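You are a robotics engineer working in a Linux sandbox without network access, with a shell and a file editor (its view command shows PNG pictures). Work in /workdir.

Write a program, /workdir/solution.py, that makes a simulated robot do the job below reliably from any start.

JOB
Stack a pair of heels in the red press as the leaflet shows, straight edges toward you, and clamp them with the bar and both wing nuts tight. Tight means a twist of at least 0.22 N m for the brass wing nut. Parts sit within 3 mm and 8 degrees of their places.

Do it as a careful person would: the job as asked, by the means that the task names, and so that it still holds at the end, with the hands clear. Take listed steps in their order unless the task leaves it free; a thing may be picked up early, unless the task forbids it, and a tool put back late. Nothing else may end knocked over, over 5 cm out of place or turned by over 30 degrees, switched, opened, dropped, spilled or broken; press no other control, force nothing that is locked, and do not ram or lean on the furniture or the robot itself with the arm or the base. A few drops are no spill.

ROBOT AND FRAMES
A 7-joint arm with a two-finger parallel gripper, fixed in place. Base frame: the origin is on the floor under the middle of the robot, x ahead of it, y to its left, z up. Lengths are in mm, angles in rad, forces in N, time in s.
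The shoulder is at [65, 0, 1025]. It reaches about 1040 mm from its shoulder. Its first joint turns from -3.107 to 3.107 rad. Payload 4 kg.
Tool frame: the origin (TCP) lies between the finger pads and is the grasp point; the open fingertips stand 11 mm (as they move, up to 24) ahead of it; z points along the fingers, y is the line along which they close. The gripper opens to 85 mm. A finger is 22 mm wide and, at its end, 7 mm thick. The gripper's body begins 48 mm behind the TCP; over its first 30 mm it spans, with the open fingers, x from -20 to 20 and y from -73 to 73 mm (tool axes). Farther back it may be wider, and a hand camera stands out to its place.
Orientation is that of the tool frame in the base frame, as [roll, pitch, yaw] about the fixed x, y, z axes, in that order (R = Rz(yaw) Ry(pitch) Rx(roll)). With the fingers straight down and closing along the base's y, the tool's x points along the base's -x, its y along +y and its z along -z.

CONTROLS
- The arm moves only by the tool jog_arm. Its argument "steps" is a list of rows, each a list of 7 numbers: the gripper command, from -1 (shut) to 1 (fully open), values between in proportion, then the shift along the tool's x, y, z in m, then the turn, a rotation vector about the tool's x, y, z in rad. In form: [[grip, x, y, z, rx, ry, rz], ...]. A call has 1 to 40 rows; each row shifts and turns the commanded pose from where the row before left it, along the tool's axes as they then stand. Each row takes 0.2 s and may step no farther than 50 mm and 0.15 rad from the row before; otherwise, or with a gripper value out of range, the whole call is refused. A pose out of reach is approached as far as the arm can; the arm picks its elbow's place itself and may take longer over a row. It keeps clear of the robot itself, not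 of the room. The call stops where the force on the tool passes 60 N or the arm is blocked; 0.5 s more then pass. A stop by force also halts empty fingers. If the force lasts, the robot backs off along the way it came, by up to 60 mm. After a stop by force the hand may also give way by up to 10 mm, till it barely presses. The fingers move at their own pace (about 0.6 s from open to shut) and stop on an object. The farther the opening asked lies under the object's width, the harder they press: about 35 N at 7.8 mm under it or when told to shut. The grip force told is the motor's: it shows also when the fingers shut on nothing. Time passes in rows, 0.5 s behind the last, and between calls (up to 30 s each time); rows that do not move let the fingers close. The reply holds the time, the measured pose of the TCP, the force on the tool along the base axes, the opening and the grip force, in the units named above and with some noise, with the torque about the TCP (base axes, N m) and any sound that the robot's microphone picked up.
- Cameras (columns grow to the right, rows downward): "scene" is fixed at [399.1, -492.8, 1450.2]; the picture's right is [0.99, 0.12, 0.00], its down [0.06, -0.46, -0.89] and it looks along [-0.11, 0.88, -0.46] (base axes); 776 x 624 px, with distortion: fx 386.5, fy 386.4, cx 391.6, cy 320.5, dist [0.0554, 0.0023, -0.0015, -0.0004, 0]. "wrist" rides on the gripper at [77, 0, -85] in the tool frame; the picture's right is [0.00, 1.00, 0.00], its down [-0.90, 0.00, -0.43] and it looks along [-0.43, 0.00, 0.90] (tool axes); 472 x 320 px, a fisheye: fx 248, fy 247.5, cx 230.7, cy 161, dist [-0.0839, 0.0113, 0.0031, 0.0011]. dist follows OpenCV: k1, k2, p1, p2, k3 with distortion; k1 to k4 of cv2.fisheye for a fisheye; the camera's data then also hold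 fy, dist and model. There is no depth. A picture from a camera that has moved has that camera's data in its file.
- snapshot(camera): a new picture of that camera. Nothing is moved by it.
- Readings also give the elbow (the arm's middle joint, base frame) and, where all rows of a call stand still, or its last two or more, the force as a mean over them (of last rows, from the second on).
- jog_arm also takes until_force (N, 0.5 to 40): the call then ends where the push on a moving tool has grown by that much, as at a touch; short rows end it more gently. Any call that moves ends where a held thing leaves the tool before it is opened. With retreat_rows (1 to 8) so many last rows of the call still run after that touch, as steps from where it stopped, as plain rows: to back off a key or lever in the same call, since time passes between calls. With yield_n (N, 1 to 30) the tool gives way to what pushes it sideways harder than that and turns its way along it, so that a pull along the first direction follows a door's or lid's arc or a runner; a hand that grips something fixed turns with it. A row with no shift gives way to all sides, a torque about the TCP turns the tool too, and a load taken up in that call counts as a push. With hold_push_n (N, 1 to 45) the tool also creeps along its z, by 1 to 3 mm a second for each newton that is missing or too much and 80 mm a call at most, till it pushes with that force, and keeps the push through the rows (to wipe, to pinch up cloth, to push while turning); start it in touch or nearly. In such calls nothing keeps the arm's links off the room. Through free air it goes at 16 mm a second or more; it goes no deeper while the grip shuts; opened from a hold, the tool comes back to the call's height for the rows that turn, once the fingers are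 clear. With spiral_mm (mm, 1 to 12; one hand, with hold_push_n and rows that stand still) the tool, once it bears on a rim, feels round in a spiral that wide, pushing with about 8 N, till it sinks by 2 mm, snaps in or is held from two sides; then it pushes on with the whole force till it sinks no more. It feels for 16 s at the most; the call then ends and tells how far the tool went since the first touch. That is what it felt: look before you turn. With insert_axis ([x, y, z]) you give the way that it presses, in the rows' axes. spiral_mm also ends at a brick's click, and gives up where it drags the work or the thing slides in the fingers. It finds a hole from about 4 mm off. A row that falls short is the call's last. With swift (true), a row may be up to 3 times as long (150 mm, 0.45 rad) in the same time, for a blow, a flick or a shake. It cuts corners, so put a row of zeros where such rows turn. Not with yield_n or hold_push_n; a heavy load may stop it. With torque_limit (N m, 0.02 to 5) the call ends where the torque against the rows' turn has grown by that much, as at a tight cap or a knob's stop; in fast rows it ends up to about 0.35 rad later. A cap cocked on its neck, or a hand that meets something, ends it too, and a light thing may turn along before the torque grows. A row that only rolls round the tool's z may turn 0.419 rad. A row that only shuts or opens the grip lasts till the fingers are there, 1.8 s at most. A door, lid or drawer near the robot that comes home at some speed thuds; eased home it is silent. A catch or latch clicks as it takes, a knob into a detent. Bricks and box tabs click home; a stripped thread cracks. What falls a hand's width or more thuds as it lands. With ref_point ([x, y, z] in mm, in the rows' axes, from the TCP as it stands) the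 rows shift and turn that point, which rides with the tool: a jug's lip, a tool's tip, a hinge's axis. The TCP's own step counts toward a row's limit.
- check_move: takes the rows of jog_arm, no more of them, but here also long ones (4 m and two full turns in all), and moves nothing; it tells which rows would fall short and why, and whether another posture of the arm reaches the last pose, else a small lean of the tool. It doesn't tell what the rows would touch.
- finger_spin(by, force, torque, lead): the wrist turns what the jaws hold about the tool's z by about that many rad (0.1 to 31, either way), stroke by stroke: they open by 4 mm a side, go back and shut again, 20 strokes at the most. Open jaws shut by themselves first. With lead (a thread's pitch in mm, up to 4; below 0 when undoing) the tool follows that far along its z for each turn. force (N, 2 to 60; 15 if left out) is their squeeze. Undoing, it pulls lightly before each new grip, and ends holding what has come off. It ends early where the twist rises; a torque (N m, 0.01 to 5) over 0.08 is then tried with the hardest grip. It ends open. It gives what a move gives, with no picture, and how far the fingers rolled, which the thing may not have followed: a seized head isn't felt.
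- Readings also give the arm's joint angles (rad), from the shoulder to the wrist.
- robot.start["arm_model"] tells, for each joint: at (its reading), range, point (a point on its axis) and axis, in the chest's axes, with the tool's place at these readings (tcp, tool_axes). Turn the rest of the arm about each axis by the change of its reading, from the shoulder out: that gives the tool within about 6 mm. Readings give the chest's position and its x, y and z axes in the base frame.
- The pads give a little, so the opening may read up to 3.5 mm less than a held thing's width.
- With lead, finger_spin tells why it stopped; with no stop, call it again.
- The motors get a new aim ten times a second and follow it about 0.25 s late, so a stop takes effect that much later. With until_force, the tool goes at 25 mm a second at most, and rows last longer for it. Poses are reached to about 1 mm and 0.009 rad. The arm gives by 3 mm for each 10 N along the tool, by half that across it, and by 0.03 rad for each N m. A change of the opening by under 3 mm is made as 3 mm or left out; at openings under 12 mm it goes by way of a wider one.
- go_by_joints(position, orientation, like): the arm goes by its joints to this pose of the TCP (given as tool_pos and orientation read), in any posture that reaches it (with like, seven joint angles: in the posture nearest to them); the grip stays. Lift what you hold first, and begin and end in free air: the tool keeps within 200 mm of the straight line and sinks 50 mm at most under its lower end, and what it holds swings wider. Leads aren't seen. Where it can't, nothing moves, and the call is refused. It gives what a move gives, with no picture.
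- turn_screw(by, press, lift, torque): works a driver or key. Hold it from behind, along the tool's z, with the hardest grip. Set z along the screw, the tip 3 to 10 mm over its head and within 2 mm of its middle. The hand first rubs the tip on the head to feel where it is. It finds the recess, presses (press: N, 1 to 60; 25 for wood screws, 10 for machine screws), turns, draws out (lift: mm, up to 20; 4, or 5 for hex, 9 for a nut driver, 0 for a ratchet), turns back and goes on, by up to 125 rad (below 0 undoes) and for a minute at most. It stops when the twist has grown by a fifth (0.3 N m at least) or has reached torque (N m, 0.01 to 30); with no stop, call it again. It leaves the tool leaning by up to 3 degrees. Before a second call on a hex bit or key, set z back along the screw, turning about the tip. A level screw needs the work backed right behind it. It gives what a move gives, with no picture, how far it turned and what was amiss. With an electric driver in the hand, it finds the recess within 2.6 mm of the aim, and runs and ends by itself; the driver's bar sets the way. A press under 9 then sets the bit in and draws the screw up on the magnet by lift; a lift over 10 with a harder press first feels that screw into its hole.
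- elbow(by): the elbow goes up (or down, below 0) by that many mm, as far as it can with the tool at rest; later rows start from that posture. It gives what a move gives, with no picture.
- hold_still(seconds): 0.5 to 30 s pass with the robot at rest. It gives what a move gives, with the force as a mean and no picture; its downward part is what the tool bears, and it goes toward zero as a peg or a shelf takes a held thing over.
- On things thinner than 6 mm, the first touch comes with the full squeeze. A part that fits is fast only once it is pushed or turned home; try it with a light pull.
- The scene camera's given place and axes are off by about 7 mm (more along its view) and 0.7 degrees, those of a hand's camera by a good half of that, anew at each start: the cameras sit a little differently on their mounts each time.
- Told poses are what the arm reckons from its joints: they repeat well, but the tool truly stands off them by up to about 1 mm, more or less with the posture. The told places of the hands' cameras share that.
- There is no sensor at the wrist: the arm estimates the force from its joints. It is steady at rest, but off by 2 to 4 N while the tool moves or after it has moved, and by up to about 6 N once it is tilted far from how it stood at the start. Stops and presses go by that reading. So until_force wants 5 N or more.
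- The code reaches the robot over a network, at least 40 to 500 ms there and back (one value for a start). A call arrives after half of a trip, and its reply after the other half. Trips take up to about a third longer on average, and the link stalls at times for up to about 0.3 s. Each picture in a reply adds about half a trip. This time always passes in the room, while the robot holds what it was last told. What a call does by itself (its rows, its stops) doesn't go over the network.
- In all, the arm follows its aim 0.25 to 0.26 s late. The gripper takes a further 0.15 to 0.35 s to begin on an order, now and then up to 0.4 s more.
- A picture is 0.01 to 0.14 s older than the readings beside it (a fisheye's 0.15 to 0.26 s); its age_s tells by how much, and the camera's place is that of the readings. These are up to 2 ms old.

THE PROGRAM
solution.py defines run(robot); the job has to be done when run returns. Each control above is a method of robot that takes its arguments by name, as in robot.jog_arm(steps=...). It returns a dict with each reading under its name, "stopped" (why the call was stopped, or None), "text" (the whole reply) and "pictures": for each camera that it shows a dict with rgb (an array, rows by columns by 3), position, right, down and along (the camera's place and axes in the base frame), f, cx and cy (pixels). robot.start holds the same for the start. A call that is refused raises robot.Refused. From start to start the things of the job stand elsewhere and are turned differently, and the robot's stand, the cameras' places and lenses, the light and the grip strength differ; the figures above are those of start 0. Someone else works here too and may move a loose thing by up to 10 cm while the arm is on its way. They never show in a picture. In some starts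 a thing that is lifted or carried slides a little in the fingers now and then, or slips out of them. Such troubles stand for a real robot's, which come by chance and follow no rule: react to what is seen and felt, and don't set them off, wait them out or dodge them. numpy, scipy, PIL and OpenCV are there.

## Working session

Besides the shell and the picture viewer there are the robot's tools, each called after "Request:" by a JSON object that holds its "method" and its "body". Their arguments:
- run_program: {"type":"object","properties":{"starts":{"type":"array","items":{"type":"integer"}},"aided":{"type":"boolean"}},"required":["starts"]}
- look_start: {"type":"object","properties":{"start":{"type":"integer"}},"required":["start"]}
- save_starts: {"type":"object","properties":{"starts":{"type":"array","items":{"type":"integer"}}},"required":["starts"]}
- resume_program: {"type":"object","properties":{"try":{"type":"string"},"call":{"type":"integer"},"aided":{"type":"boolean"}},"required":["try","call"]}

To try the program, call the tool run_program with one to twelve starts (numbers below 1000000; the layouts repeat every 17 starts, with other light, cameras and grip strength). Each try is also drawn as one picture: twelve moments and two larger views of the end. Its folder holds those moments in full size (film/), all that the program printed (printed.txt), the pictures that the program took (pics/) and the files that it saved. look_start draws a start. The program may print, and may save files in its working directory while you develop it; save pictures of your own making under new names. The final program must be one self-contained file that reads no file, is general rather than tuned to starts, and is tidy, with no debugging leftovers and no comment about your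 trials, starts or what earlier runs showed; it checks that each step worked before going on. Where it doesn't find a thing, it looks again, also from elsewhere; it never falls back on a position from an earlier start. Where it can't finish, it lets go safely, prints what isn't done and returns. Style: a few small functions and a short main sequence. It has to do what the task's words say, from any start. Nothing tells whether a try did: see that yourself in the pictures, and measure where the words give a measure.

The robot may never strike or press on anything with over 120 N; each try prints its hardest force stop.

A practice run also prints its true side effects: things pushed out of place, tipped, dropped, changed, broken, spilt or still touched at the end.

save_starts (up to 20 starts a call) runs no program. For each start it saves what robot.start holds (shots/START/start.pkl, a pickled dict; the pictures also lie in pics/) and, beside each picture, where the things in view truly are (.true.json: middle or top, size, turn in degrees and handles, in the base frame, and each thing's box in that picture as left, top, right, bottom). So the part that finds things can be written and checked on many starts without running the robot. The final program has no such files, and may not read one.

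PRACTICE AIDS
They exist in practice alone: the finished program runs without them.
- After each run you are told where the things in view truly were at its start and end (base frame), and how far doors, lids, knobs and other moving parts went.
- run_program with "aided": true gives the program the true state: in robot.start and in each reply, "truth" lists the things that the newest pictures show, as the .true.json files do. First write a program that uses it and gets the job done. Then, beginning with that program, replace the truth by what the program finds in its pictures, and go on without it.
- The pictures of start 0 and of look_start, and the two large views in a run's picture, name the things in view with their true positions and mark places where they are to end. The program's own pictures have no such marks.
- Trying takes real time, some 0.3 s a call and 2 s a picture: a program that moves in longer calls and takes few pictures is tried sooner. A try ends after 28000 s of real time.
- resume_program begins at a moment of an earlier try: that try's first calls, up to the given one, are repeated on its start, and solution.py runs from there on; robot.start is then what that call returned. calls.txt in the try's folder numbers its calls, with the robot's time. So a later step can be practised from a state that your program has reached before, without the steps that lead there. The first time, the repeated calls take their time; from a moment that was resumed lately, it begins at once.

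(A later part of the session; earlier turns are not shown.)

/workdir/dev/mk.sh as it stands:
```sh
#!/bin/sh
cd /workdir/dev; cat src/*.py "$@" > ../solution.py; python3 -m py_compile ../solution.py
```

```bash
cd /workdir/dev && cat src/g_handle.py src/h_nuts.py
```

```text
# ---------------------------------------------------------------- taking and putting down

@dataclass
class Grasp:
    """A way to hold a part. The pads meet it round `at`, in the frame that the part rests on."""
    at: tuple
    yaw: float
    width: float
    lean: float = 0.0
    height: float = 1.0      # of the fingers' lowest corner
    play: float = 10.0       # how much wider the jaws come down
    follow: float = 0.0      # the share of a lying nut's roll that the hand takes on
    doubt: float = 4.5       # how far the shut jaws may be off the width

    def tool(self, part, up=0.0):
        T = pose(ry=-self.follow * part.pose[2, 0]) @ downward(self.yaw, self.lean)
        T[:2, 3] = self.at - carry(T, [-7 * np.sign(self.lean), 0, fingertip(self.width) - 4])[:2]
        T[2, 3] = self.height + up - carry(T, hand_points(self.width))[:, 2].min()
        return part.place @ T


BY_WING_TIPS = Grasp((0, -7), PI / 2, 38, height=-0.5, play=7, follow=0.55)
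BY_HUB = Grasp((0, 0), 0, 2 * HUB, height=2.5)


def square_grasp(kind, yaw):
    """The grasp with which a lift or the bar goes into the press."""
    if kind == "bar":
        return Grasp((-9 * np.cos(yaw), 0), yaw, 34, height=2)
    return Grasp((0, (LAYERS[kind] - 25) / 2), yaw, LAYERS[kind] + 29)


def wanted_grasps(part, side):
    """The grasps that get a part on its way to one side of the press."""
    if part.kind == "nut":
        return [BY_WING_TIPS] if part.on_its_side else [BY_HUB, replace(BY_HUB, yaw=PI)]
    yaws = (0, PI) if part.kind == "bar" else [PI * (side > 0)]
    return [replace(square_grasp(part.kind, yaw), play=play) for play in (10, 6) for yaw in yaws]


def any_grasps(part):
    """All the grasps that will do to move a part, the surest first."""
    if part.kind == "bar":
        grasps = [Grasp((0, 0), 0, 34, height=2)]
    elif part.kind == "nut" and part.on_its_side:
        grasps = [replace(BY_WING_TIPS, at=(0, y), doubt=15) for y in (-4.5, -9, 0)]
        grasps += [Grasp((x, 0), 0, 21, height=0, doubt=15) for x in (-10, 10)]    # a finger jams between the wings
    elif part.kind == "nut":
        grasps = [BY_HUB, Grasp((0, 0), PI / 2, 38, height=6)]
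    else:
        radius = LAYERS[part.kind]
        corner = np.hypot(0.936 * radius, 29)
        grasps = [square_grasp(part.kind, 0), Grasp((0, -2), PI / 2, 2 * radius)]
        for side in (-1, 1):
            way = np.array([side * 0.936 * radius, -29]) / corner
            grasps += [Grasp([0, 2] + way * (corner - radius) / 2, np.arctan2(way[0], -way[1]), corner + radius)]
    return [replace(grasp, yaw=grasp.yaw + turn, lean=lean, play=play)
            for lean, play, grasp, turn in product((0, 0.3, -0.3, 0.55, 0.8, 1.0), (10, 5), grasps, (0, PI))]


def workable(bench, grasp, part, but, margin, spare=0.0):
    """Whether the arm reaches a grasp, the hand finds room there, and it has not failed before."""
    T = grasp.tool(part)
    points = [carry(raised(T, up), hand_points(grasp.width + grasp.play)) for up in (0, 12)]
    return (in_reach(T, spare) and in_reach(raised(T, 110), spare) and bench.room(np.vstack(points), but) > margin
            and not any(np.all(abs(T - miss) < [0.22, 0.22, 0.22, 5]) for miss in bench.misses))


def look_again(hand, bench, part):
    """Fits a part anew from close by; false if it is not there."""
    seen = bench.refit(hand.look(), part)
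    note("near", part.kind, seen.share, six(inv(part.pose) @ seen.pose))
    if seen.share > 0.4:
        part.pose = seen.pose
    return seen.share > 0.4


def close_in(hand, bench, part, grasp):
    """Comes down over a part, looking at it on the way; false if things no longer lie as planned."""
    hand.opening = grasp.width + grasp.play
    travel(hand, bench, raised(grasp.tool(part), 105))
    view = hand.look()
    bench.loose.remove(part)
    for seen in sorted([*bench.sight(view), bench.refit(view, part)], key=lambda seen: seen.share):
        if seen.share > (0.5 if apart(seen.place, part.place) < 20 else 0.7):
            bench.add(seen)
    same = [seen for seen in bench.loose if seen.kind == part.kind and apart(seen.place, part.place) < 20
            and seen.on_its_side == part.on_its_side]
    if not same:
        note("not there", part.kind)
        if len(bench.loose + bench.placed) < len(STOCK):
            survey(hand, bench)
        return False
    turn = wrap(heading(same[0].place) - heading(part.place))
    either_way = part.kind in ("bar", "nut") and not part.on_its_side
    part.pose = same[0].pose @ pose(rz=PI * (either_way and abs(turn) > PI / 2))
    bench.loose[bench.loose.index(same[0])] = part
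    if not workable(bench, grasp, part, part, 1.0):
        note("not workable", part.kind, six(inv(bench.frame) @ part.pose))
        return False
    travel(hand, bench, raised(grasp.tool(part), 105))
    hand.go(grasp.tool(part, 30))
    if not look_again(hand, bench, part):
        bench.misses.append(grasp.tool(part))
        return False
    return True


def take(hand, bench, part, grasp):
    """Picks a part up; false if it has to be planned anew."""
    if not close_in(hand, bench, part, grasp):
        return False
    goal, roll = grasp.tool(part), part.pose[2, 0]
    hand.go(grasp.tool(part, 20))
    touched = hand.feel(grasp.tool(part, -14 * bench.bears(part)), pace=3)
    level = carry(inv(part.place) @ hand.pose, hand_points(hand.gap))[:, 2].min() + 0.3 if touched else 0.0
    if level > 4:
        note("missed", part.kind, level, six(inv(bench.frame) @ goal))
        bench.misses.append(goal)
    else:
        hand.go(grasp.tool(part, level))
    if level > 4 or grasp.follow and look_again(hand, bench, part) and abs(part.pose[2, 0] - roll) > 0.17:
        note("backing off")
        hand.go(grasp.tool(part, 30))
        return False
    hand.grip(grasp.width - 20)      # the full grip, yet jaws that lose their load do not snap shut on a pin
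    note("took", part.kind, "level", level, "gap", hand.gap, grasp.width, "at", six(inv(bench.frame) @ part.pose).round(), hand.reply["t"])
    bench.loose.remove(part)
    if abs(hand.gap - grasp.width) > grasp.doubt:
        bench.misses.append(goal)
        hand.grip(grasp.width + grasp.play)
        raise Trouble(f"the {part.kind} part is not in the fingers")
    hand.load, hand.taken_at = Part(part.kind, inv(hand.pose) @ raised(part.pose, level)), hand.pose
    hand.load.pose[1, 3] = (inv(goal) @ part.pose)[1, 3]
    return True


def let_go(hand, by=12):
    """Opens the jaws by so much and rises; gives the part as it was left."""
    part = Part(hand.load.kind, hand.pose @ hand.load.pose)
    hand.load = None
    hand.grip(hand.gap + by)
    hand.go(raised(hand.aim, 45))
    return part


def touch_down(hand, goal):
    """Lowers the load till it bears; it may have slid in the fingers, but not by much."""
    hand.feel(raised(goal, -10), force=5)
    if hand.pose[2, 3] > goal[2, 3] + 8:
        raise Trouble(f"something lies where the {hand.load.kind} part was to go")


def put_down(hand, bench, goal):
    travel(hand, bench, raised(goal, 20))
    touch_down(hand, goal)
    bench.loose.append(let_go(hand))


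def free_places(bench, near):
    """Places on the bench, the nearest to a pose first."""
    xs, ys = np.arange(-240, 241, 30), np.arange(-135, 111, 35)
    return sorted((bench.frame @ pose(x, y) for x, y in product(xs, ys)), key=lambda place: apart(place, near))


def shift(hand, bench, part, wanted):
    """Moves a part to where the wanted grasp can be had; false if it cannot be taken."""
    here = part.place
    grasps = product((4, 1.5), any_grasps(part))
    for grasp in (grasp for margin, grasp in grasps if workable(bench, grasp, part, part, margin)):
        for place, turn in product(free_places(bench, here), sorted(np.arange(-PI, PI, PI / 6), key=abs)):
            moved = Part(part.kind, pose(*place[:3, 3], rz=heading(here) + turn) @ inv(here) @ part.pose)
            if (bench.room(moved.corners, part) > 25 and workable(bench, grasp, moved, part, 6, 0.1)
                    and all(workable(bench, wanted, lying, part, 9, 0.3) for lying in postures(moved))):
                note("shift", part.kind, "yaw", grasp.yaw, "w", grasp.width, "lean", grasp.lean, bench.local(here)[:2], bench.local(place)[:2], turn)
                if take(hand, bench, part, grasp):
                    put_down(hand, bench, moved.place @ inv(part.place) @ hand.taken_at)
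                return True
    return False


def nudge(hand, bench, part):
    """Pushes a part that cannot be taken out into the open with the shut fingers; false if there is no way."""
    middle, ways = np.r_[part.middle[:2], max(part.corners[:, 2].min(), bench.frame[2, 3])], []
    for yaw, turn, up in product(np.arange(0, 2 * PI, PI / 8), (PI / 2, -PI / 2, 0, PI), (2, 14)):
        way = np.array([np.cos(yaw), np.sin(yaw), 0])
        behind = middle + way * (((part.corners - middle) @ way).min() - 14)
        start, end = (pose(*behind + way * s + [0, 0, up + fingertip(0)]) @ downward(yaw + turn) for s in (0, 55))
        fingers = np.vstack([carry(pose(*way * s) @ start, hand_points(0)) for s in range(0, 56, 11)])
        swept = np.vstack([part.corners + way * s + [0, 0, 4] for s in range(9, 46, 9)])
        if (middle[2] + up < part.corners[:, 2].max() - 3 and in_reach(start) and in_reach(end)
                and np.all(abs(bench.local(end)[:2] - [0, -25]) < [300, 150])
                and bench.room(fingers, part) > 1.5 and bench.room(swept, part) > -2):
            ways.append((bench.room(part.corners + way * 45 + [0, 0, 4], part) - up, start, end))
    if not ways:
        return False
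    _, start, end = max(ways, key=lambda way: way[0])
    note("nudge", part.kind, six(inv(bench.frame) @ part.pose), six(inv(bench.frame) @ start), bench.local(end))
    hand.opening = 0
    travel(hand, bench, raised(start, 25))
    if not hand.feel(start, pace=3):
        hand.feel(end, force=10, pace=4)
    survey(hand, bench)
    return True


def fetch(hand, bench, kind, side):
    """Takes a part of a kind with a wanted grasp, moving it first if need be. Fallen parts go first."""
    bench.fallen &= {kind}
    for _ in range(10):
        parts = sorted((part for part in bench.loose if part.kind == kind),
                       key=lambda part: (bench.bears(part), part.on_its_side, apart(part.pose, bench.frame)))
        parts = [part for part in parts if not bench.bears(part)] or parts
        plan = next(((part, grasp) for part in parts for grasp in wanted_grasps(part, side)
                     if bench.bears(part) and workable(bench, grasp, part, part, 2.5)), None)
        if plan and take(hand, bench, *plan):
            return
        if not (plan or any(shift(hand, bench, part, wanted_grasps(part, side)[0]) for part in parts)
                or any(nudge(hand, bench, part) for part in parts)):
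            break
    raise Trouble(f"no {kind} part was found that can be taken")


# ---------------------------------------------------------------- into the press

def see_plate(view, bench, side):
    """The press's pose by one end of its plate."""
    edges = PLATE_EDGES.where(side * PLATE_EDGES.points[:, 0] > 20)
    press, share = refine(view, edges, bench.press, [2, 2, 1, 0.002, 0.002, 0.005])
    if share < 0.4:
        raise Trouble("the press is not seen well")
    return press


def see_load(hand, view):
    """Fits the load anew: it may have slid in the fingers, and rubber squashes between them."""
    load, edges = hand.load, MODELS[hand.load.kind].edges
    if load.kind != "nut":
        x, y, _ = carry(load.pose, edges.points).T
        edges = edges.where((x > -45) & ((abs(x) > 15) | (abs(y) < 12)))
        edges = replace(edges, points=edges.points * [1, min(1, hand.gap / square_grasp(load.kind, 0).width), 1])
    T, share = refine(view, edges, hand.pose @ load.pose, [3, 1, 0.7, 0.02, 0.03, 0.05])
    slid = max((refine(view, edges, hand.pose @ pose(x, 0, z) @ load.pose, [4, 1, 3, 0.02, 0.05, 0.05])
                for x in range(-9, 10, 3) for z in (0, 4)), key=lambda found: found[1])
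    note(" load", share, slid[1], six(inv(hand.pose @ load.pose) @ T)[:3], six(inv(hand.pose @ load.pose) @ slid[0]))
    T, share = slid if slid[1] > share + 0.2 else (T, share)
    if share < 0.45:
        raise Trouble(f"the {load.kind} part is not seen well in the fingers")
    return inv(hand.pose) @ T


def line_up(hand, bench, seat, height):
    """Brings the load right over its seat (press frame) by looking at both; gives the seat's pose."""
    held, target, lag = hand.load.pose, bench.press @ seat, np.zeros(2)
    travel(hand, bench, raised(target, height + 18 - seat[2, 3]) @ inv(held))
    for clearance in (14, 6, 6, 6, 6):
        goal = pose(*lag) @ raised(target, height + clearance - seat[2, 3]) @ inv(held)
        hand.go(raised(goal, 4), goal)
        view, lag = hand.look(), (goal - hand.pose)[:2, 3]
        target = see_plate(view, bench, np.sign(bench.local(view.pose)[0])) @ seat
        held = see_load(hand, view)
        off = inv(target) @ hand.pose @ held
        note(" line_up", "off", six(off), "lag", lag)
        if clearance < 10 and np.hypot(*off[:2, 3]) < 0.6 and abs(heading(off)) < 0.015:
            break
    hand.load.pose = held
    return target


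def turned_to(hand, seat, side):
    """A seat, half a turn round if need be, in which the load has the camera standing out to one side."""
    return seat @ pose(rz=PI * round(heading(downward(PI * (side > 0)) @ hand.load.pose) / PI))


def fell_home(bench, kind, seat):
    """Whether a part that left the fingers has landed on its seat."""
    for part in bench.loose:
        off = inv(bench.press @ seat) @ part.pose
        square = off[2, 2] > 0.99 and abs(off[0, 1]) < 0.08 and (kind == "bar" or off[0, 0] > 0)
        if part.kind == kind and square and np.hypot(*off[:2, 3]) < 2.5 and -5 < off[2, 3] < 3:
            bench.loose.remove(part)
            bench.placed.append(part)
            return True
    return False


def stack(hand, bench, kind, side):
    """Slides a lift down its two pins, or the bar down the studs."""
    seat, top = pose(side * HEEL_X, 0, [*LAYERS, "bar"].index(kind) * LIFT), PIN_TOP
    if kind == "bar":
        seat[0, 3], top = 0, STUD_TOP
    if fell_home(bench, kind, seat):
        return
    fetch(hand, bench, kind, side)
    for _ in range(2):
        target = line_up(hand, bench, turned_to(hand, seat, side), top)
        hand.feel(raised(hand.aim, seat[2, 3] - top - 14), force=10)
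        if (inv(target) @ hand.pose @ hand.load.pose)[2, 3] > top - seat[2, 3] - 4:
            hand.follow([hand.aim] * 2, hold_push_n=10, spiral_mm=4)
            note("spiral")
        off = inv(target) @ hand.pose @ hand.load.pose
        note("down", kind, side, six(off), hand.reply["wrist_force"], hand.reply["t"])
        if abs(off[2, 3]) < 4.5:
            bench.placed.append(let_go(hand))
            return
    raise Trouble(f"the {kind} part did not slide down to its seat")


# ---------------------------------------------------------------- the wing nuts

BAR_TOP, PITCH = len(LAYERS) * LIFT + BAR, 1.25
TIGHT = 1.05        # N m as read: the 0.22 asked for, on top of the reading's error and the rub of the bar
TIP_UP = 1.2        # the hand's lean when it sets a nut on its foot


def stand_up(hand, bench):
    """Tips the hand over and sets a nut, held by its wing tips, on its foot; a dipped one is only laid level."""
    dip = np.arcsin(hand.load.pose[2, 2])
    for place, yaw in product(free_places(bench, bench.frame @ pose(y=-140)), (0, PI)):
        T = downward(heading(bench.frame) + yaw, dip if dip > 0.3 else TIP_UP)
        T[:3, 3] = place[:3, 3] - Part("nut", T @ hand.load.pose).place[:3, 3]
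        if (in_reach(T) and in_reach(raised(T, 110)) and abs(posture(T)[4]) < 1.8
                and bench.room(carry(T, hand_points(60)) + [0, 0, 4]) > 20):
            break
    else:
        raise Trouble("there is no room to stand a nut up")
    over = raised(T, HEIGHTS[0] - bench.local(T)[2])
    level = pose(*over[:3, 3]) @ downward(heading(T))
    tipping = let_down(hand, bench, [level, *between(level, over, 0, 25)])
    travel(hand, bench, tipping[0])
    hand.go(*tipping, raised(T, 15))
    touch_down(hand, T)
    note("stand", bench.local(place)[:2], yaw, dip, [round(bench.local(t)[2]) for t in tipping], six(inv(place) @ hand.pose @ hand.load.pose), hand.reply["t"])
    bench.loose.append(Part("nut", place @ pose(rz=heading(inv(place) @ let_go(hand, 18).place))))
    hand.go(over, level)


def wind(hand, axis, by, step, **options):
    """Turns the hand clockwise about an upright axis; tells why it stopped short, if it did."""
    count, axis = int(abs(by) / step) + 1, pose(*axis[:3, 3])
    return hand.follow([axis @ pose(rz=-by * (i + 1) / count) @ inv(axis) @ hand.aim for i in range(count)], **options)


def over_stud(press, side, yaw, up=0.0):
    """The tool pose in which the pads lie round the hub of a nut on a stud."""
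    return pose(*carry(press, [side * STUD_X, 0, BAR_TOP + 3 + fingertip(2 * HUB) + up])) @ downward(yaw)


def see_nut(hand, bench, side):
    """Looks at a stud; gives the press's pose and that of the nut in the press frame, or None for no nut."""
    hand.opening = 60
    travel(hand, bench, over_stud(bench.press, side, heading(bench.press) + PI * (side > 0), 35))
    view = hand.look()
    press = see_plate(view, bench, side)
    guesses = [press @ pose(side * STUD_X, 0, BAR_TOP + z, rz=turn) for z in (1, 5) for turn in np.arange(0, PI, PI / 10)]
    nut = fits(view, "nut", guesses, lambda guess: [0.3, 0.3, 3, 0, 0, 0.2])[0]
    note("nut", side, nut.share, six(inv(press) @ nut.pose), hand.reply["t"])
    return press, inv(press) @ nut.pose if nut.share > 0.55 else None


def grip_nut(hand, press, side, nut):
    """Grips a nut that sits on its stud."""
    if nut is None:
        raise Trouble("no nut is seen on the stud")
    yaw = min(heading(press @ nut) + np.array([0, PI]), key=lambda yaw: abs(posture(over_stud(press, side, yaw))[6]))
    hand.opening = 48
    hand.go(over_stud(press, side, yaw, 30))
    if hand.feel(over_stud(press, side, yaw), force=12, pace=5):
        raise Trouble("the fingers did not come down beside the nut")
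    hand.grip(0)


def fetch_upright(hand, bench, side):
    """Takes a nut by its hub, standing it on its foot first if it lies on its side."""
    for _ in range(4):
        fetch(hand, bench, "nut", side)
        if not Part("nut", hand.pose @ hand.load.pose).on_its_side:
            return
        stand_up(hand, bench)
    raise Trouble("no nut stays on its foot")


def thread_catches(hand, stud):
    """Turns the held nut on a stud under a light push, and pulls to see whether the thread holds it."""
    hand.feel(raised(hand.aim, -16), pace=1)
    note("touch", six(inv(stud) @ hand.pose @ hand.load.pose), hand.reply["joint angles"])
    wind(hand, stud, np.clip(hand.reply["joint angles"][6] + 2.6, 0.5, 2), 0.14, hold_push_n=10, torque_limit=0.6)
    note("wound", six(inv(stud) @ hand.pose @ hand.load.pose), hand.reply["wrist_force"], hand.reply["stopped"])
    height = hand.pose[2, 3]
    hand.feel(raised(hand.aim, 20), force=10, pace=1)
    note("pulled", hand.pose[2, 3] - height, hand.reply["wrist_force"], (hand.reply["stopped"] or "")[:50])
    return hand.pose[2, 3] < height + 3


def start_nut(hand, bench, side):
    """Gets a nut onto the thread of a stud. After a trouble one may be sitting there already."""
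    seat = pose(side * STUD_X, 0, BAR_TOP)
    press, nut = see_nut(hand, bench, side) if "nut" in bench.fallen else (bench.press, None)
    if nut is None:
        fetch_upright(hand, bench, side)
        stud = line_up(hand, bench, turned_to(hand, seat, side), STUD_TOP)
    else:
        grip_nut(hand, press, side, nut)
        stud, hand.load, hand.taken_at = press @ seat, Part("nut", inv(hand.pose) @ press @ nut), hand.pose
        bench.loose = [part for part in bench.loose if apart(part.place, stud) > 30]
    for _ in range(3):
        if thread_catches(hand, stud):
            bench.placed.append(let_go(hand, 30))
            return
        stud = line_up(hand, bench, turned_to(hand, seat, side), STUD_TOP)
        wind(hand, stud, hand.reply["joint angles"][6] - 1.5, 0.14)
    raise Trouble("the nut's thread did not catch")


def turn_nut(hand, press, side, by, stride, **options):
    """Turns the gripped nut, feeling the twist after each stride, and lets go; true once it is tight."""
    tight = False; log=[]
    while by > 0.05 and not tight:
        if posture(hand.aim)[6] < 0.2 - PI / 2:
            hand.grip(48)
            hand.go(over_stud(press, side, heading(hand.pose)))
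            wind(hand, hand.aim, -PI, 0.41)
            hand.grip(0)
        if not 12 < hand.gap < 30:
            raise Trouble("the nut is not between the fingers")
        turn = min(by, stride, posture(hand.aim)[6] + PI / 2)
        wind(hand, hand.aim, turn, 0.3, **options)
        by -= turn
        pried_open = hand.gap > 25      # the wings force the jaws apart: a weak grip gives no more twist
        tight = hand.reply["torque"][2] > (TIGHT / 2 if pried_open else TIGHT)
        log.append(f'{hand.reply["torque"][2]:.2f}/{hand.gap:.0f}')
    note(" turned", by, hand.reply["finger_force"], *log[-16:])
    hand.grip(48)
    hand.go(raised(hand.aim, 40))
    return tight


def run_down(hand, bench, side):
    """Spins a nut down till it all but touches the bar."""
    for _ in range(4):
        press, nut = see_nut(hand, bench, side)
        if nut is not None and nut[2, 3] < BAR_TOP + 0.7:
            return
        grip_nut(hand, press, side, nut)
        by = (nut[2, 3] - BAR_TOP + 0.4) / PITCH * 2 * PI
        if turn_nut(hand, press, side, by, PI, torque_limit=0.6) and nut[2, 3] < BAR_TOP + 2:
            return
    raise Trouble("the nut does not run down")


def tighten(hand, bench, side):
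    press, nut = see_nut(hand, bench, side)
    grip_nut(hand, press, side, nut)
    tight = turn_nut(hand, press, side, 6 * PI, 0.12)
    _, nut = see_nut(hand, bench, side)
    if not tight or nut is None or nut[2, 3] > BAR_TOP + 2:
        raise Trouble("the nut does not come tight on the bar")
```

```bash
cd /workdir/dev && ./mk.sh dbg.py && cp -r src src_045 && echo ok
```

```text
ok
```

Request:
{"method": "run_program", "body": {"starts": [107,108,111,124,135,149,132,138,161,128]}}

```text
start 107: the program ran to its end; ended at 1223 s after 724 calls; force stops 0; side effects: none; picture: runs/048_start107/film.png
truly, at the start (base frame, mm): cream heel lift middle [165.0, 583.0, 744.0], turned 99.0 degrees; cream heel lift middle [609.0, 354.0, 744.0], turned 126.0 degrees; orange heel lift middle [344.0, 233.0, 744.0], turned -98.0 degrees; orange heel lift middle [82.0, 701.0, 744.0], turned -179.0 degrees; brown heel lift middle [24.0, 545.0, 744.0], turned -143.0 degrees; brown heel lift middle [420.0, 295.0, 744.0], turned 64.0 degrees; black top piece middle [471.0, 212.0, 744.0], turned -51.0 degrees; black top piece middle [213.0, 755.0, 744.0], turned -119.0 degrees; press bar middle [186.0, 383.0, 746.0], turned 146.0 degrees; brass wing nut middle [459.0, 409.0, 748.0], turned -108.0 degrees; brass wing nut middle [272.0, 617.0, 748.0], turned 146.0 degrees; heel leaflet middle [502.0, 623.0, 873.0], turned -45.0 degrees
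truly, at the end (base frame, mm): cream heel lift middle [321.0, 415.0, 756.0], turned -45.0 degrees; cream heel lift middle [266.0, 470.0, 756.0], turned -44.0 degrees; orange heel lift middle [266.0, 470.0, 764.0], turned -45.0 degrees; orange heel lift middle [321.0, 414.0, 764.0], turned -45.0 degrees; brown heel lift middle [320.0, 414.0, 772.0], turned -44.0 degrees; brown heel lift middle [265.0, 469.0, 772.0], turned -45.0 degrees; black top piece middle [264.0, 469.0, 780.0], turned -45.0 degrees; black top piece middle [320.0, 413.0, 780.0], turned -44.0 degrees; press bar middle [291.0, 441.0, 790.0], turned 135.0 degrees; brass wing nut middle [224.0, 508.0, 806.0], turned -167.0 degrees; brass wing nut middle [360.0, 373.0, 806.0], turned 136.0 degrees; heel leaflet middle [502.0, 623.0, 873.0], turned -45.0 degrees
stack ('cream', 1): the part slipped out of the fingers
  call 83
not workable orange [-333.78   37.24   -0.02    0.      0.   -134.2 ]
missed brown 5.47 [-262.84 -115.15   20.69  180.      0.     82.11]
not there brown
 turned 0.0 24.4 -0.13/17 0.05/17 -0.08/16 0.13/16 0.10/16 0.00/16 0.06/16 0.03/16 -0.01/16 0.02/16 -0.03/16 0.02/16
 turned 0.0 23.7 0.06/17 -0.06/17 0.03/16 -0.04/16 0.08/16 -0.03/16 0.01/16 0.09/16 -0.02/16 -0.04/16 0.00/16 -0.06/16
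 turned 12.61 23.5 0.01/17 0.06/17 0.01/16 -0.06/16 -0.03/16 0.02/16 0.02/16 0.05/16 0.30/16 0.52/17 0.86/18 0.79/18 0.96/18 0.95/
 turned 14.53 23.9 0.46/17 0.61/17 0.50/17 0.64/17 0.64/17 0.70/17 0.81/17 0.85/17 0.72/18 0.92/18 0.76/18 0.82/18 0.86/18 0.90/19
Done: both heels are stacked and clamped.

start 108: the program ran to its end; ended at 1476 s after 678 calls; force stops 0; side effects: none; picture: runs/048_start108/film.png
truly, at the start (base frame, mm): cream heel lift middle [304.0, 466.0, 744.0], turned -79.0 degrees; cream heel lift middle [542.0, 152.0, 744.0], turned -67.0 degrees; orange heel lift middle [463.0, 89.0, 744.0], turned -97.0 degrees; orange heel lift middle [193.0, 587.0, 744.0], turned -7.0 degrees; brown heel lift middle [222.0, 416.0, 744.0], turned 50.0 degrees; brown heel lift middle [686.0, 144.0, 744.0], turned -26.0 degrees; black top piece middle [626.0, 273.0, 744.0], turned -134.0 degrees; black top piece middle [353.0, 594.0, 744.0], turned 86.0 degrees; press bar middle [348.0, 214.0, 746.0], turned -66.0 degrees; brass wing nut middle [476.0, 421.0, 748.0], turned 83.0 degrees; brass wing nut middle [532.0, 337.0, 748.0], turned 134.0 degrees; heel leaflet middle [627.0, 493.0, 873.0], turned -45.0 degrees
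truly, at the end (base frame, mm): cream heel lift middle [463.0, 274.0, 756.0], turned -45.0 degrees; cream heel lift middle [408.0, 328.0, 756.0], turned -45.0 degrees; orange heel lift middle [407.0, 328.0, 764.0], turned -45.0 degrees; orange heel lift middle [462.0, 273.0, 764.0], turned -46.0 degrees; brown heel lift middle [462.0, 272.0, 772.0], turned -44.0 degrees; brown heel lift middle [407.0, 328.0, 772.0], turned -45.0 degrees; black top piece middle [406.0, 327.0, 780.0], turned -46.0 degrees; black top piece middle [462.0, 271.0, 780.0], turned -45.0 degrees; press bar middle [433.0, 299.0, 790.0], turned 135.0 degrees; brass wing nut middle [501.0, 231.0, 806.0], turned -39.0 degrees; brass wing nut middle [366.0, 367.0, 806.0], turned 22.0 degrees; heel leaflet middle [627.0, 493.0, 873.0], turned -45.0 degrees
spiral
stack ('bar', -1): the arm did not get there (out of reach)
  call 273
 turned 0.0 42.7 -0.06/17 -0.04/17 -0.08/17 -0.11/17 0.05/17 -0.20/17 0.05/17 -0.09/17 -0.06/17 0.06/17 -0.13/16 -0.02/16
 turned 0.0 43.1 0.02/17 0.00/17 0.00/17 -0.03/17 0.04/17 -0.04/17 0.17/17 -0.07/17 -0.07/17 0.01/17 0.08/17
 turned 13.09 42.8 -0.03/17 0.02/17 -0.03/17 -0.02/17 -0.07/17 0.08/17 0.04/17 0.10/17 0.06/17 -0.21/16 0.33/16 0.36/16 0.61/16 0.
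 turned 15.49 42.7 0.39/16 0.45/16 0.41/16 0.50/16 0.45/16 0.45/16 0.64/16 0.65/16 0.59/16 0.57/16 0.64/16 0.91/16 0.66/16 0.78/16
Done: both heels are stacked and clamped.

start 111: the program ran to its end; ended at 687 s after 206 calls; force stops 0; side effects: none; picture: runs/048_start111/film.png
truly, at the start (base frame, mm): cream heel lift middle [378.0, 639.0, 744.0], turned 73.0 degrees; cream heel lift middle [524.0, 199.0, 744.0], turned -110.0 degrees; orange heel lift middle [467.0, 283.0, 744.0], turned 177.0 degrees; orange heel lift middle [256.0, 767.0, 744.0], turned 109.0 degrees; brown heel lift middle [201.0, 589.0, 744.0], turned -55.0 degrees; brown heel lift middle [620.0, 365.0, 744.0], turned 165.0 degrees; black top piece middle [584.0, 454.0, 744.0], turned 45.0 degrees; black top piece middle [188.0, 448.0, 744.0], turned -41.0 degrees; press bar middle [342.0, 410.0, 746.0], turned 143.0 degrees; brass wing nut middle [302.0, 587.0, 748.0], turned 6.0 degrees; brass wing nut middle [453.0, 521.0, 748.0], turned 105.0 degrees
truly, at the end (base frame, mm): cream heel lift middle [356.0, 680.0, 744.0], turned 82.0 degrees; cream heel lift middle [372.0, 506.0, 756.0], turned -44.0 degrees; orange heel lift middle [467.0, 283.0, 744.0], turned 177.0 degrees; orange heel lift middle [256.0, 767.0, 744.0], turned 109.0 degrees; brown heel lift middle [201.0, 589.0, 744.0], turned -55.0 degrees; brown heel lift middle [620.0, 365.0, 744.0], turned 165.0 degrees; black top piece middle [584.0, 454.0, 744.0], turned 45.0 degrees; black top piece middle [188.0, 448.0, 744.0], turned -41.0 degrees; press bar middle [342.0, 410.0, 746.0], turned 143.0 degrees; brass wing nut middle [302.0, 587.0, 748.0], turned 6.0 degrees; brass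 wing nut middle [453.0, 521.0, 748.0], turned 105.0 degrees; heel leaflet middle [606.0, 667.0, 873.0], turned -45.0 degrees
nudge cream [-126.78  102.35    0.      0.      0.    117.84] [-77.99  82.04  26.2  180.     0.    67.41] [-128.77  103.17   26.2 
stack ('cream', 1): no cream part was found that can be taken
  call 82
stack ('cream', 1): no cream part was found that can be taken
  call 99
stack ('cream', 1): no cream part was found that can be taken
  call 116
stack ('cream', 1): no cream part was found that can be taken
  call 133
stack ('cream', 1): no cream part was found that can be taken
  call 150
stack ('cream', 1): no cream part was found that can be taken
  call 167
stack ('cream', 1): no cream part was found that can be taken
  call 184
stack ('cream', 1): no cream part was found that can be taken
  call 201
Stopped, as a step failed again and again. Not done: [('stack', 'cream', 1), ('stack', 'orange', -1), ('stack', 'orange', 1), ('stack', 'brown', -1), ('stack', 'brown', 1), ('stack', 'black', -1), ('stack', 'black', 1), ('stack', 'bar', -1), ('start_nut', -1), ('run_down', -1), ('start_nut', 1), ('run_down', 1), ('tighten', -1), ('tighten', 1)]

start 124: the program ran to its end; ended at 1384 s after 696 calls; force stops 0; side effects: none; picture: runs/048_start124/film.png
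truly, at the start (base frame, mm): cream heel lift middle [165.0, 583.0, 744.0], turned 99.0 degrees; cream heel lift middle [609.0, 354.0, 744.0], turned 126.0 degrees; orange heel lift middle [344.0, 233.0, 744.0], turned -98.0 degrees; orange heel lift middle [82.0, 701.0, 744.0], turned -179.0 degrees; brown heel lift middle [24.0, 545.0, 744.0], turned -143.0 degrees; brown heel lift middle [420.0, 295.0, 744.0], turned 64.0 degrees; black top piece middle [471.0, 212.0, 744.0], turned -51.0 degrees; black top piece middle [213.0, 755.0, 744.0], turned -119.0 degrees; press bar middle [186.0, 383.0, 746.0], turned 146.0 degrees; brass wing nut middle [459.0, 409.0, 748.0], turned -108.0 degrees; brass wing nut middle [272.0, 617.0, 748.0], turned 146.0 degrees; heel leaflet middle [502.0, 623.0, 873.0], turned -45.0 degrees
truly, at the end (base frame, mm): cream heel lift middle [321.0, 416.0, 756.0], turned -45.0 degrees; cream heel lift middle [266.0, 470.0, 756.0], turned -45.0 degrees; orange heel lift middle [266.0, 469.0, 764.0], turned -46.0 degrees; orange heel lift middle [321.0, 414.0, 764.0], turned -45.0 degrees; brown heel lift middle [265.0, 469.0, 772.0], turned -45.0 degrees; brown heel lift middle [321.0, 414.0, 772.0], turned -45.0 degrees; black top piece middle [265.0, 469.0, 780.0], turned -45.0 degrees; black top piece middle [320.0, 413.0, 780.0], turned -45.0 degrees; press bar middle [291.0, 441.0, 790.0], turned 135.0 degrees; brass wing nut middle [224.0, 508.0, 806.0], turned -149.0 degrees; brass wing nut middle [360.0, 373.0, 806.0], turned 144.0 degrees; heel leaflet middle [502.0, 623.0, 873.0], turned -45.0 degrees
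stack ('cream', -1): the part slipped out of the fingers
  call 58
not workable orange [-333.35   37.16   -0.03    0.      0.   -134.44]
stack ('black', 1): the part slipped out of the fingers
  call 277
 turned 0.0 34.3 0.16/17 -0.01/17 0.17/17 0.02/17 0.06/17 -0.02/17 0.11/16 0.03/16 0.20/16 0.15/16 0.09/16 0.05/16 0.04/16
 turned 0.0 34.5 0.07/17 0.13/17 0.15/17 0.05/17 0.04/16 0.15/16 0.08/16 0.09/16 0.04/16 0.11/16 0.03/16 0.02/16
 turned 15.73 34.3 -0.01/17 0.03/17 0.09/17 0.16/17 0.10/17 0.12/17 0.12/17 0.14/17 0.16/17 0.09/17 -0.06/16 0.04/16 0.39/16 0.59/
 turned 15.13 34.9 0.32/16 0.34/16 0.43/16 0.27/16 0.48/16 0.43/16 0.64/16 0.58/16 0.75/16 0.71/16 0.54/16 0.57/16 0.52/16 1.00/17
Done: both heels are stacked and clamped.

start 135: the program ran to its end; ended at 1165 s after 613 calls; force stops 0; side effects: none; picture: runs/048_start135/film.png
truly, at the start (base frame, mm): cream heel lift middle [410.0, 523.0, 744.0], turned 111.0 degrees; cream heel lift middle [481.0, 115.0, 744.0], turned -108.0 degrees; orange heel lift middle [576.0, 368.0, 744.0], turned 142.0 degrees; orange heel lift middle [239.0, 637.0, 744.0], turned -41.0 degrees; brown heel lift middle [136.0, 533.0, 744.0], turned -59.0 degrees; brown heel lift middle [691.0, 318.0, 744.0], turned 157.0 degrees; black top piece middle [572.0, 187.0, 744.0], turned 174.0 degrees; black top piece middle [217.0, 477.0, 744.0], turned 13.0 degrees; press bar middle [325.0, 298.0, 746.0], turned 104.0 degrees; brass wing nut middle [502.0, 301.0, 748.0], turned 11.0 degrees; brass wing nut middle [292.0, 538.0, 748.0], turned 100.0 degrees; heel leaflet middle [552.0, 618.0, 873.0], turned -45.0 degrees
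truly, at the end (base frame, mm): cream heel lift middle [428.0, 379.0, 756.0], turned -45.0 degrees; cream heel lift middle [373.0, 435.0, 756.0], turned -45.0 degrees; orange heel lift middle [372.0, 435.0, 764.0], turned -45.0 degrees; orange heel lift middle [427.0, 379.0, 764.0], turned -45.0 degrees; brown heel lift middle [371.0, 434.0, 772.0], turned -45.0 degrees; brown heel lift middle [427.0, 379.0, 772.0], turned -45.0 degrees; black top piece middle [426.0, 377.0, 780.0], turned -45.0 degrees; black top piece middle [371.0, 433.0, 780.0], turned -45.0 degrees; press bar middle [399.0, 405.0, 790.0], turned -45.0 degrees; brass wing nut middle [466.0, 337.0, 806.0], turned -12.0 degrees; brass wing nut middle [330.0, 473.0, 806.0], turned -150.0 degrees; heel leaflet middle [552.0, 618.0, 873.0], turned -45.0 degrees
 turned 0.0 24.7 -0.06/17 -0.03/17 -0.10/16 -0.10/16 -0.04/16 -0.11/16 -0.08/16 0.08/16 -0.12/16 -0.09/16 -0.10/16 -0.05/16
 turned 0.0 25.0 -0.12/17 -0.23/16 0.01/16 -0.02/16 0.05/16 0.03/16 -0.13/16 0.00/16 0.00/16 -0.09/16 -0.05/16 -0.02/16
 turned 14.41 24.3 -0.12/17 -0.16/17 -0.06/17 0.07/17 0.04/16 -0.09/16 0.08/16 -0.05/16 -0.04/16 -0.17/16 -0.04/16 0.36/17 0.68/18
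 turned 15.37 24.6 0.29/16 0.32/16 0.37/16 0.39/16 0.38/16 0.47/16 0.41/17 0.36/17 0.60/17 0.46/17 0.79/17 0.70/18 0.93/18 1.04/19
Done: both heels are stacked and clamped.

start 149: the program ran to its end; ended at 1227 s after 655 calls; force stops 0; side effects: none; picture: runs/048_start149/film.png
truly, at the start (base frame, mm): cream heel lift middle [539.0, 313.0, 744.0], turned 146.0 degrees; cream heel lift middle [441.0, -83.0, 744.0], turned 6.0 degrees; orange heel lift middle [618.0, -227.0, 744.0], turned 153.0 degrees; orange heel lift middle [369.0, 143.0, 744.0], turned 151.0 degrees; brown heel lift middle [347.0, 297.0, 744.0], turned 163.0 degrees; brown heel lift middle [636.0, 78.0, 744.0], turned -13.0 degrees; black top piece middle [580.0, -92.0, 744.0], turned 125.0 degrees; black top piece middle [437.0, 268.0, 744.0], turned 110.0 degrees; press bar middle [337.0, -107.0, 746.0], turned -86.0 degrees; brass wing nut middle [592.0, 180.0, 748.0], turned -79.0 degrees; brass wing nut middle [418.0, 28.0, 748.0], turned -87.0 degrees; heel leaflet middle [791.0, 63.0, 873.0], turned -92.0 degrees
truly, at the end (base frame, mm): cream heel lift middle [520.0, 16.0, 756.0], turned -90.0 degrees; orange heel lift middle [520.0, 16.0, 764.0], turned -90.0 degrees; orange heel lift middle [520.0, 94.0, 764.0], turned -90.0 degrees; brown heel lift middle [519.0, 94.0, 772.0], turned -90.0 degrees; brown heel lift middle [519.0, 17.0, 772.0], turned -90.0 degrees; black top piece middle [519.0, 94.0, 780.0], turned -90.0 degrees; black top piece middle [518.0, 16.0, 780.0], turned -90.0 degrees; press bar middle [518.0, 56.0, 790.0], turned -90.0 degrees; brass wing nut middle [518.0, -41.0, 806.0], turned 74.0 degrees; brass wing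 nut middle [518.0, 151.0, 806.0], turned 143.0 degrees; heel leaflet middle [791.0, 63.0, 873.0], turned -92.0 degrees
 turned 0.0 19.8 0.06/17 -0.01/17 0.14/16 0.12/16 -0.04/16 0.02/16 0.15/16 0.12/16 -0.02/16 -0.02/16 -0.03/16 -0.04/16
 turned 0.0 19.6 0.09/17 0.04/17 0.03/17 0.09/17 0.11/16 0.00/16 0.10/16 0.07/16 0.13/16 -0.02/16 0.12/16 0.07/16
 turned 14.17 20.0 0.12/17 -0.04/17 0.06/17 0.01/17 0.09/17 0.09/17 0.04/17 0.05/17 0.14/16 0.15/16 0.21/16 0.79/19 0.91/20 1.03/2
 turned 15.25 19.8 0.51/17 0.57/17 0.64/17 0.54/17 0.64/17 0.68/18 0.77/18 0.69/18 0.68/18 0.85/19 0.81/19 0.94/20 0.95/21 0.97/21
Done: both heels are stacked and clamped.

start 132: the program ran to its end; ended at 1083 s after 647 calls; force stops 0; side effects: none; picture: runs/048_start132/film.png
truly, at the start (base frame, mm): cream heel lift middle [539.0, 312.0, 744.0], turned 146.0 degrees; cream heel lift middle [441.0, -83.0, 744.0], turned 6.0 degrees; orange heel lift middle [618.0, -227.0, 744.0], turned 153.0 degrees; orange heel lift middle [369.0, 143.0, 744.0], turned 151.0 degrees; brown heel lift middle [347.0, 297.0, 744.0], turned 163.0 degrees; brown heel lift middle [636.0, 78.0, 744.0], turned -13.0 degrees; black top piece middle [580.0, -93.0, 744.0], turned 125.0 degrees; black top piece middle [437.0, 268.0, 744.0], turned 109.0 degrees; press bar middle [337.0, -107.0, 746.0], turned -87.0 degrees; brass wing nut middle [592.0, 179.0, 748.0], turned -79.0 degrees; brass wing nut middle [418.0, 28.0, 748.0], turned -87.0 degrees; heel leaflet middle [791.0, 63.0, 873.0], turned -92.0 degrees
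truly, at the end (base frame, mm): cream heel lift middle [521.0, 94.0, 756.0], turned -91.0 degrees; cream heel lift middle [520.0, 15.0, 756.0], turned -90.0 degrees; orange heel lift middle [520.0, 15.0, 764.0], turned -90.0 degrees; orange heel lift middle [520.0, 94.0, 764.0], turned -90.0 degrees; brown heel lift middle [519.0, 94.0, 772.0], turned -90.0 degrees; brown heel lift middle [519.0, 16.0, 772.0], turned -90.0 degrees; black top piece middle [518.0, 94.0, 780.0], turned -90.0 degrees; black top piece middle [518.0, 16.0, 780.0], turned -90.0 degrees; press bar middle [518.0, 54.0, 790.0], turned -90.0 degrees; brass wing nut middle [518.0, -41.0, 806.0], turned 102.0 degrees; brass wing nut middle [518.0, 151.0, 806.0], turned 155.0 degrees; heel leaflet middle [791.0, 63.0, 873.0], turned -92.0 degrees
 turned 0.0 33.7 0.21/17 0.15/17 0.14/17 0.05/17 0.16/17 0.20/17 0.17/17 0.10/17 0.18/16 0.08/16 0.09/16 0.17/16
 turned 0.0 33.6 0.19/17 0.08/17 0.12/17 0.13/17 0.17/17 0.21/16 0.20/16 0.14/16 0.21/16 0.19/16 0.16/16
 turned 15.37 33.9 0.25/17 0.19/17 0.09/17 0.05/17 0.14/17 0.13/17 0.15/17 0.17/17 0.02/16 0.20/16 0.66/16 0.91/16 0.94/16 0.85/17
tighten (1,): the arm did not get there (out of reach)
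  call 574
 turned 14.77 33.7 0.64/16 0.52/16 0.59/16 0.67/16 0.73/16 0.73/16 0.62/16 0.67/16 0.93/17 0.79/17 0.93/17 0.81/17 0.76/16 0.74/17
Done: both heels are stacked and clamped.

start 138: the program ran to its end; ended at 502 s after 240 calls; force stops 0; side effects: none; picture: runs/048_start138/film.png
truly, at the start (base frame, mm): cream heel lift middle [374.0, 636.0, 744.0], turned 67.0 degrees; cream heel lift middle [420.0, 204.0, 744.0], turned -8.0 degrees; orange heel lift middle [640.0, 387.0, 744.0], turned -90.0 degrees; orange heel lift middle [214.0, 627.0, 744.0], turned 142.0 degrees; brown heel lift middle [279.0, 683.0, 744.0], turned -48.0 degrees; brown heel lift middle [509.0, 282.0, 744.0], turned 117.0 degrees; black top piece middle [567.0, 446.0, 744.0], turned -11.0 degrees; black top piece middle [106.0, 730.0, 744.0], turned 124.0 degrees; press bar middle [186.0, 514.0, 746.0], turned -43.0 degrees; brass wing nut middle [459.0, 398.0, 748.0], turned -62.0 degrees; brass wing nut middle [362.0, 337.0, 748.0], turned -80.0 degrees
truly, at the end (base frame, mm): cream heel lift middle [337.0, 540.0, 759.0], turned -45.0 degrees; cream heel lift middle [346.0, 473.0, 756.0], turned -37.0 degrees; orange heel lift middle [640.0, 387.0, 744.0], turned -90.0 degrees; orange heel lift middle [214.0, 627.0, 744.0], turned 142.0 degrees; brown heel lift middle [279.0, 683.0, 744.0], turned -48.0 degrees; brown heel lift middle [509.0, 282.0, 744.0], turned 117.0 degrees; black top piece middle [567.0, 446.0, 744.0], turned -11.0 degrees; black top piece middle [106.0, 730.0, 744.0], turned 124.0 degrees; press bar middle [186.0, 514.0, 746.0], turned -43.0 degrees; brass wing nut middle [459.0, 398.0, 748.0], turned -62.0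 degrees; brass wing nut middle [362.0, 337.0, 748.0], turned -80.0 degrees; heel leaflet middle [535.0, 706.0, 873.0], turned -42.0 degrees
stack ('cream', -1): the part slipped out of the fingers
  call 58
spiral
stack ('cream', 1): no cream part was found that can be taken
  call 116
stack ('cream', 1): no cream part was found that can be taken
  call 133
stack ('cream', 1): no cream part was found that can be taken
  call 150
stack ('cream', 1): no cream part was found that can be taken
  call 167
stack ('cream', 1): no cream part was found that can be taken
  call 184
stack ('cream', 1): no cream part was found that can be taken
  call 201
stack ('cream', 1): no cream part was found that can be taken
  call 218
stack ('cream', 1): no cream part was found that can be taken
  call 235
Stopped, as a step failed again and again. Not done: [('stack', 'cream', 1), ('stack', 'orange', -1), ('stack', 'orange', 1), ('stack', 'brown', -1), ('stack', 'brown', 1), ('stack', 'black', -1), ('stack', 'black', 1), ('stack', 'bar', -1), ('start_nut', -1), ('run_down', -1), ('start_nut', 1), ('run_down', 1), ('tighten', -1), ('tighten', 1)]

start 161: the program ran to its end; ended at 1200 s after 681 calls; force stops 0; side effects: none; picture: runs/048_start161/film.png
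truly, at the start (base frame, mm): cream heel lift middle [571.0, 147.0, 744.0], turned -26.0 degrees; cream heel lift middle [411.0, -111.0, 744.0], turned -177.0 degrees; orange heel lift middle [310.0, -70.0, 744.0], turned 32.0 degrees; orange heel lift middle [576.0, 264.0, 744.0], turned 96.0 degrees; brown heel lift middle [369.0, 82.0, 744.0], turned -62.0 degrees; brown heel lift middle [443.0, -198.0, 744.0], turned -160.0 degrees; black top piece middle [523.0, -106.0, 744.0], turned -112.0 degrees; black top piece middle [442.0, 326.0, 744.0], turned 88.0 degrees; press bar middle [287.0, 267.0, 746.0], turned -90.0 degrees; brass wing nut middle [325.0, -1.0, 748.0], turned -169.0 degrees; brass wing nut middle [392.0, 174.0, 748.0], turned 48.0 degrees; red lasting pin middle [428.0, 598.0, 764.0], turned -90.0 degrees; red lasting pin middle [393.0, 598.0, 764.0], turned -90.0 degrees; red lasting pin middle [428.0, 630.0, 764.0], turned -90.0 degrees; red lasting pin middle [393.0, 630.0, 764.0], turned -90.0 degrees; heel leaflet middle [742.0, 105.0, 873.0], turned -90.0 degrees
truly, at the end (base frame, mm): cream heel lift middle [471.0, 144.0, 756.0], turned -90.0 degrees; cream heel lift middle [471.0, 65.0, 756.0], turned -90.0 degrees; orange heel lift middle [470.0, 66.0, 764.0], turned -90.0 degrees; orange heel lift middle [470.0, 143.0, 764.0], turned -90.0 degrees; brown heel lift middle [469.0, 144.0, 772.0], turned -90.0 degrees; brown heel lift middle [469.0, 65.0, 772.0], turned -90.0 degrees; black top piece middle [468.0, 144.0, 780.0], turned -91.0 degrees; black top piece middle [468.0, 65.0, 780.0], turned -90.0 degrees; press bar middle [468.0, 105.0, 790.0], turned -90.0 degrees; brass wing nut middle [468.0, 9.0, 806.0], turned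 -21.0 degrees; brass wing nut middle [468.0, 201.0, 806.0], turned 112.0 degrees; heel leaflet middle [742.0, 105.0, 873.0], turned -90.0 degrees
not workable nut [-76.5  -83.44   8.5   90.     4.27 138.17]
 turned 0.0 26.6 -0.04/17 0.04/17 0.11/17 0.01/17 -0.02/17 -0.03/17 -0.18/16 -0.15/16 -0.06/16 -0.03/16 -0.11/16 -0.07/16
not workable nut [ 115.65 -140.52    8.47   90.      3.83  -75.4 ]
 turned 0.0 26.9 -0.04/17 -0.05/17 -0.07/17 -0.05/17 -0.09/17 -0.14/16 0.02/16 -0.07/16 -0.12/16 -0.07/16 -0.08/16 -0.07/16
 turned 13.45 26.6 -0.20/17 -0.18/17 -0.13/17 -0.10/17 0.06/17 -0.06/17 0.07/16 0.03/16 0.42/16 0.76/17 0.61/17 0.83/17 0.95/18 0.
 turned 14.77 27.1 0.12/16 0.18/16 0.27/16 0.59/16 0.60/17 0.53/17 0.54/17 0.54/17 0.70/17 0.74/17 0.89/17 1.03/18 0.94/18 1.05/18
Done: both heels are stacked and clamped.

start 128: the program ran to its end; ended at 623 s after 206 calls; force stops 0; side effects: none; picture: runs/048_start128/film.png
truly, at the start (base frame, mm): cream heel lift middle [378.0, 639.0, 744.0], turned 73.0 degrees; cream heel lift middle [524.0, 199.0, 744.0], turned -110.0 degrees; orange heel lift middle [467.0, 283.0, 744.0], turned 177.0 degrees; orange heel lift middle [256.0, 767.0, 744.0], turned 109.0 degrees; brown heel lift middle [201.0, 589.0, 744.0], turned -55.0 degrees; brown heel lift middle [620.0, 365.0, 744.0], turned 165.0 degrees; black top piece middle [584.0, 454.0, 744.0], turned 45.0 degrees; black top piece middle [188.0, 448.0, 744.0], turned -41.0 degrees; press bar middle [342.0, 410.0, 746.0], turned 143.0 degrees; brass wing nut middle [302.0, 587.0, 748.0], turned 6.0 degrees; brass wing nut middle [453.0, 521.0, 748.0], turned 105.0 degrees
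truly, at the end (base frame, mm): cream heel lift middle [357.0, 679.0, 744.0], turned 83.0 degrees; cream heel lift middle [372.0, 506.0, 756.0], turned -45.0 degrees; orange heel lift middle [467.0, 283.0, 744.0], turned 177.0 degrees; orange heel lift middle [256.0, 767.0, 744.0], turned 109.0 degrees; brown heel lift middle [201.0, 589.0, 744.0], turned -55.0 degrees; brown heel lift middle [620.0, 365.0, 744.0], turned 165.0 degrees; black top piece middle [584.0, 454.0, 744.0], turned 45.0 degrees; black top piece middle [188.0, 448.0, 744.0], turned -41.0 degrees; press bar middle [342.0, 410.0, 746.0], turned 143.0 degrees; brass wing nut middle [302.0, 587.0, 748.0], turned 6.0 degrees; brass wing nut middle [453.0, 521.0, 748.0], turned 105.0 degrees; heel leaflet middle [606.0, 667.0, 873.0], turned -45.0 degrees
nudge cream [-126.82  101.9    -0.      0.      0.    117.82] [-78.    81.65  26.2  180.     0.    67.48] [-128.81  102.72   26.2 
stack ('cream', 1): no cream part was found that can be taken
  call 82
stack ('cream', 1): no cream part was found that can be taken
  call 99
stack ('cream', 1): no cream part was found that can be taken
  call 116
stack ('cream', 1): no cream part was found that can be taken
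  call 133
stack ('cream', 1): no cream part was found that can be taken
  call 150
stack ('cream', 1): no cream part was found that can be taken
  call 167
stack ('cream', 1): no cream part was found that can be taken
  call 184
stack ('cream', 1): no cream part was found that can be taken
  call 201
Stopped, as a step failed again and again. Not done: [('stack', 'cream', 1), ('stack', 'orange', -1), ('stack', 'orange', 1), ('stack', 'brown', -1), ('stack', 'brown', 1), ('stack', 'black', -1), ('stack', 'black', 1), ('stack', 'bar', -1), ('start_nut', -1), ('run_down', -1), ('start_nut', 1), ('run_down', 1), ('tighten', -1), ('tighten', 1)]
```

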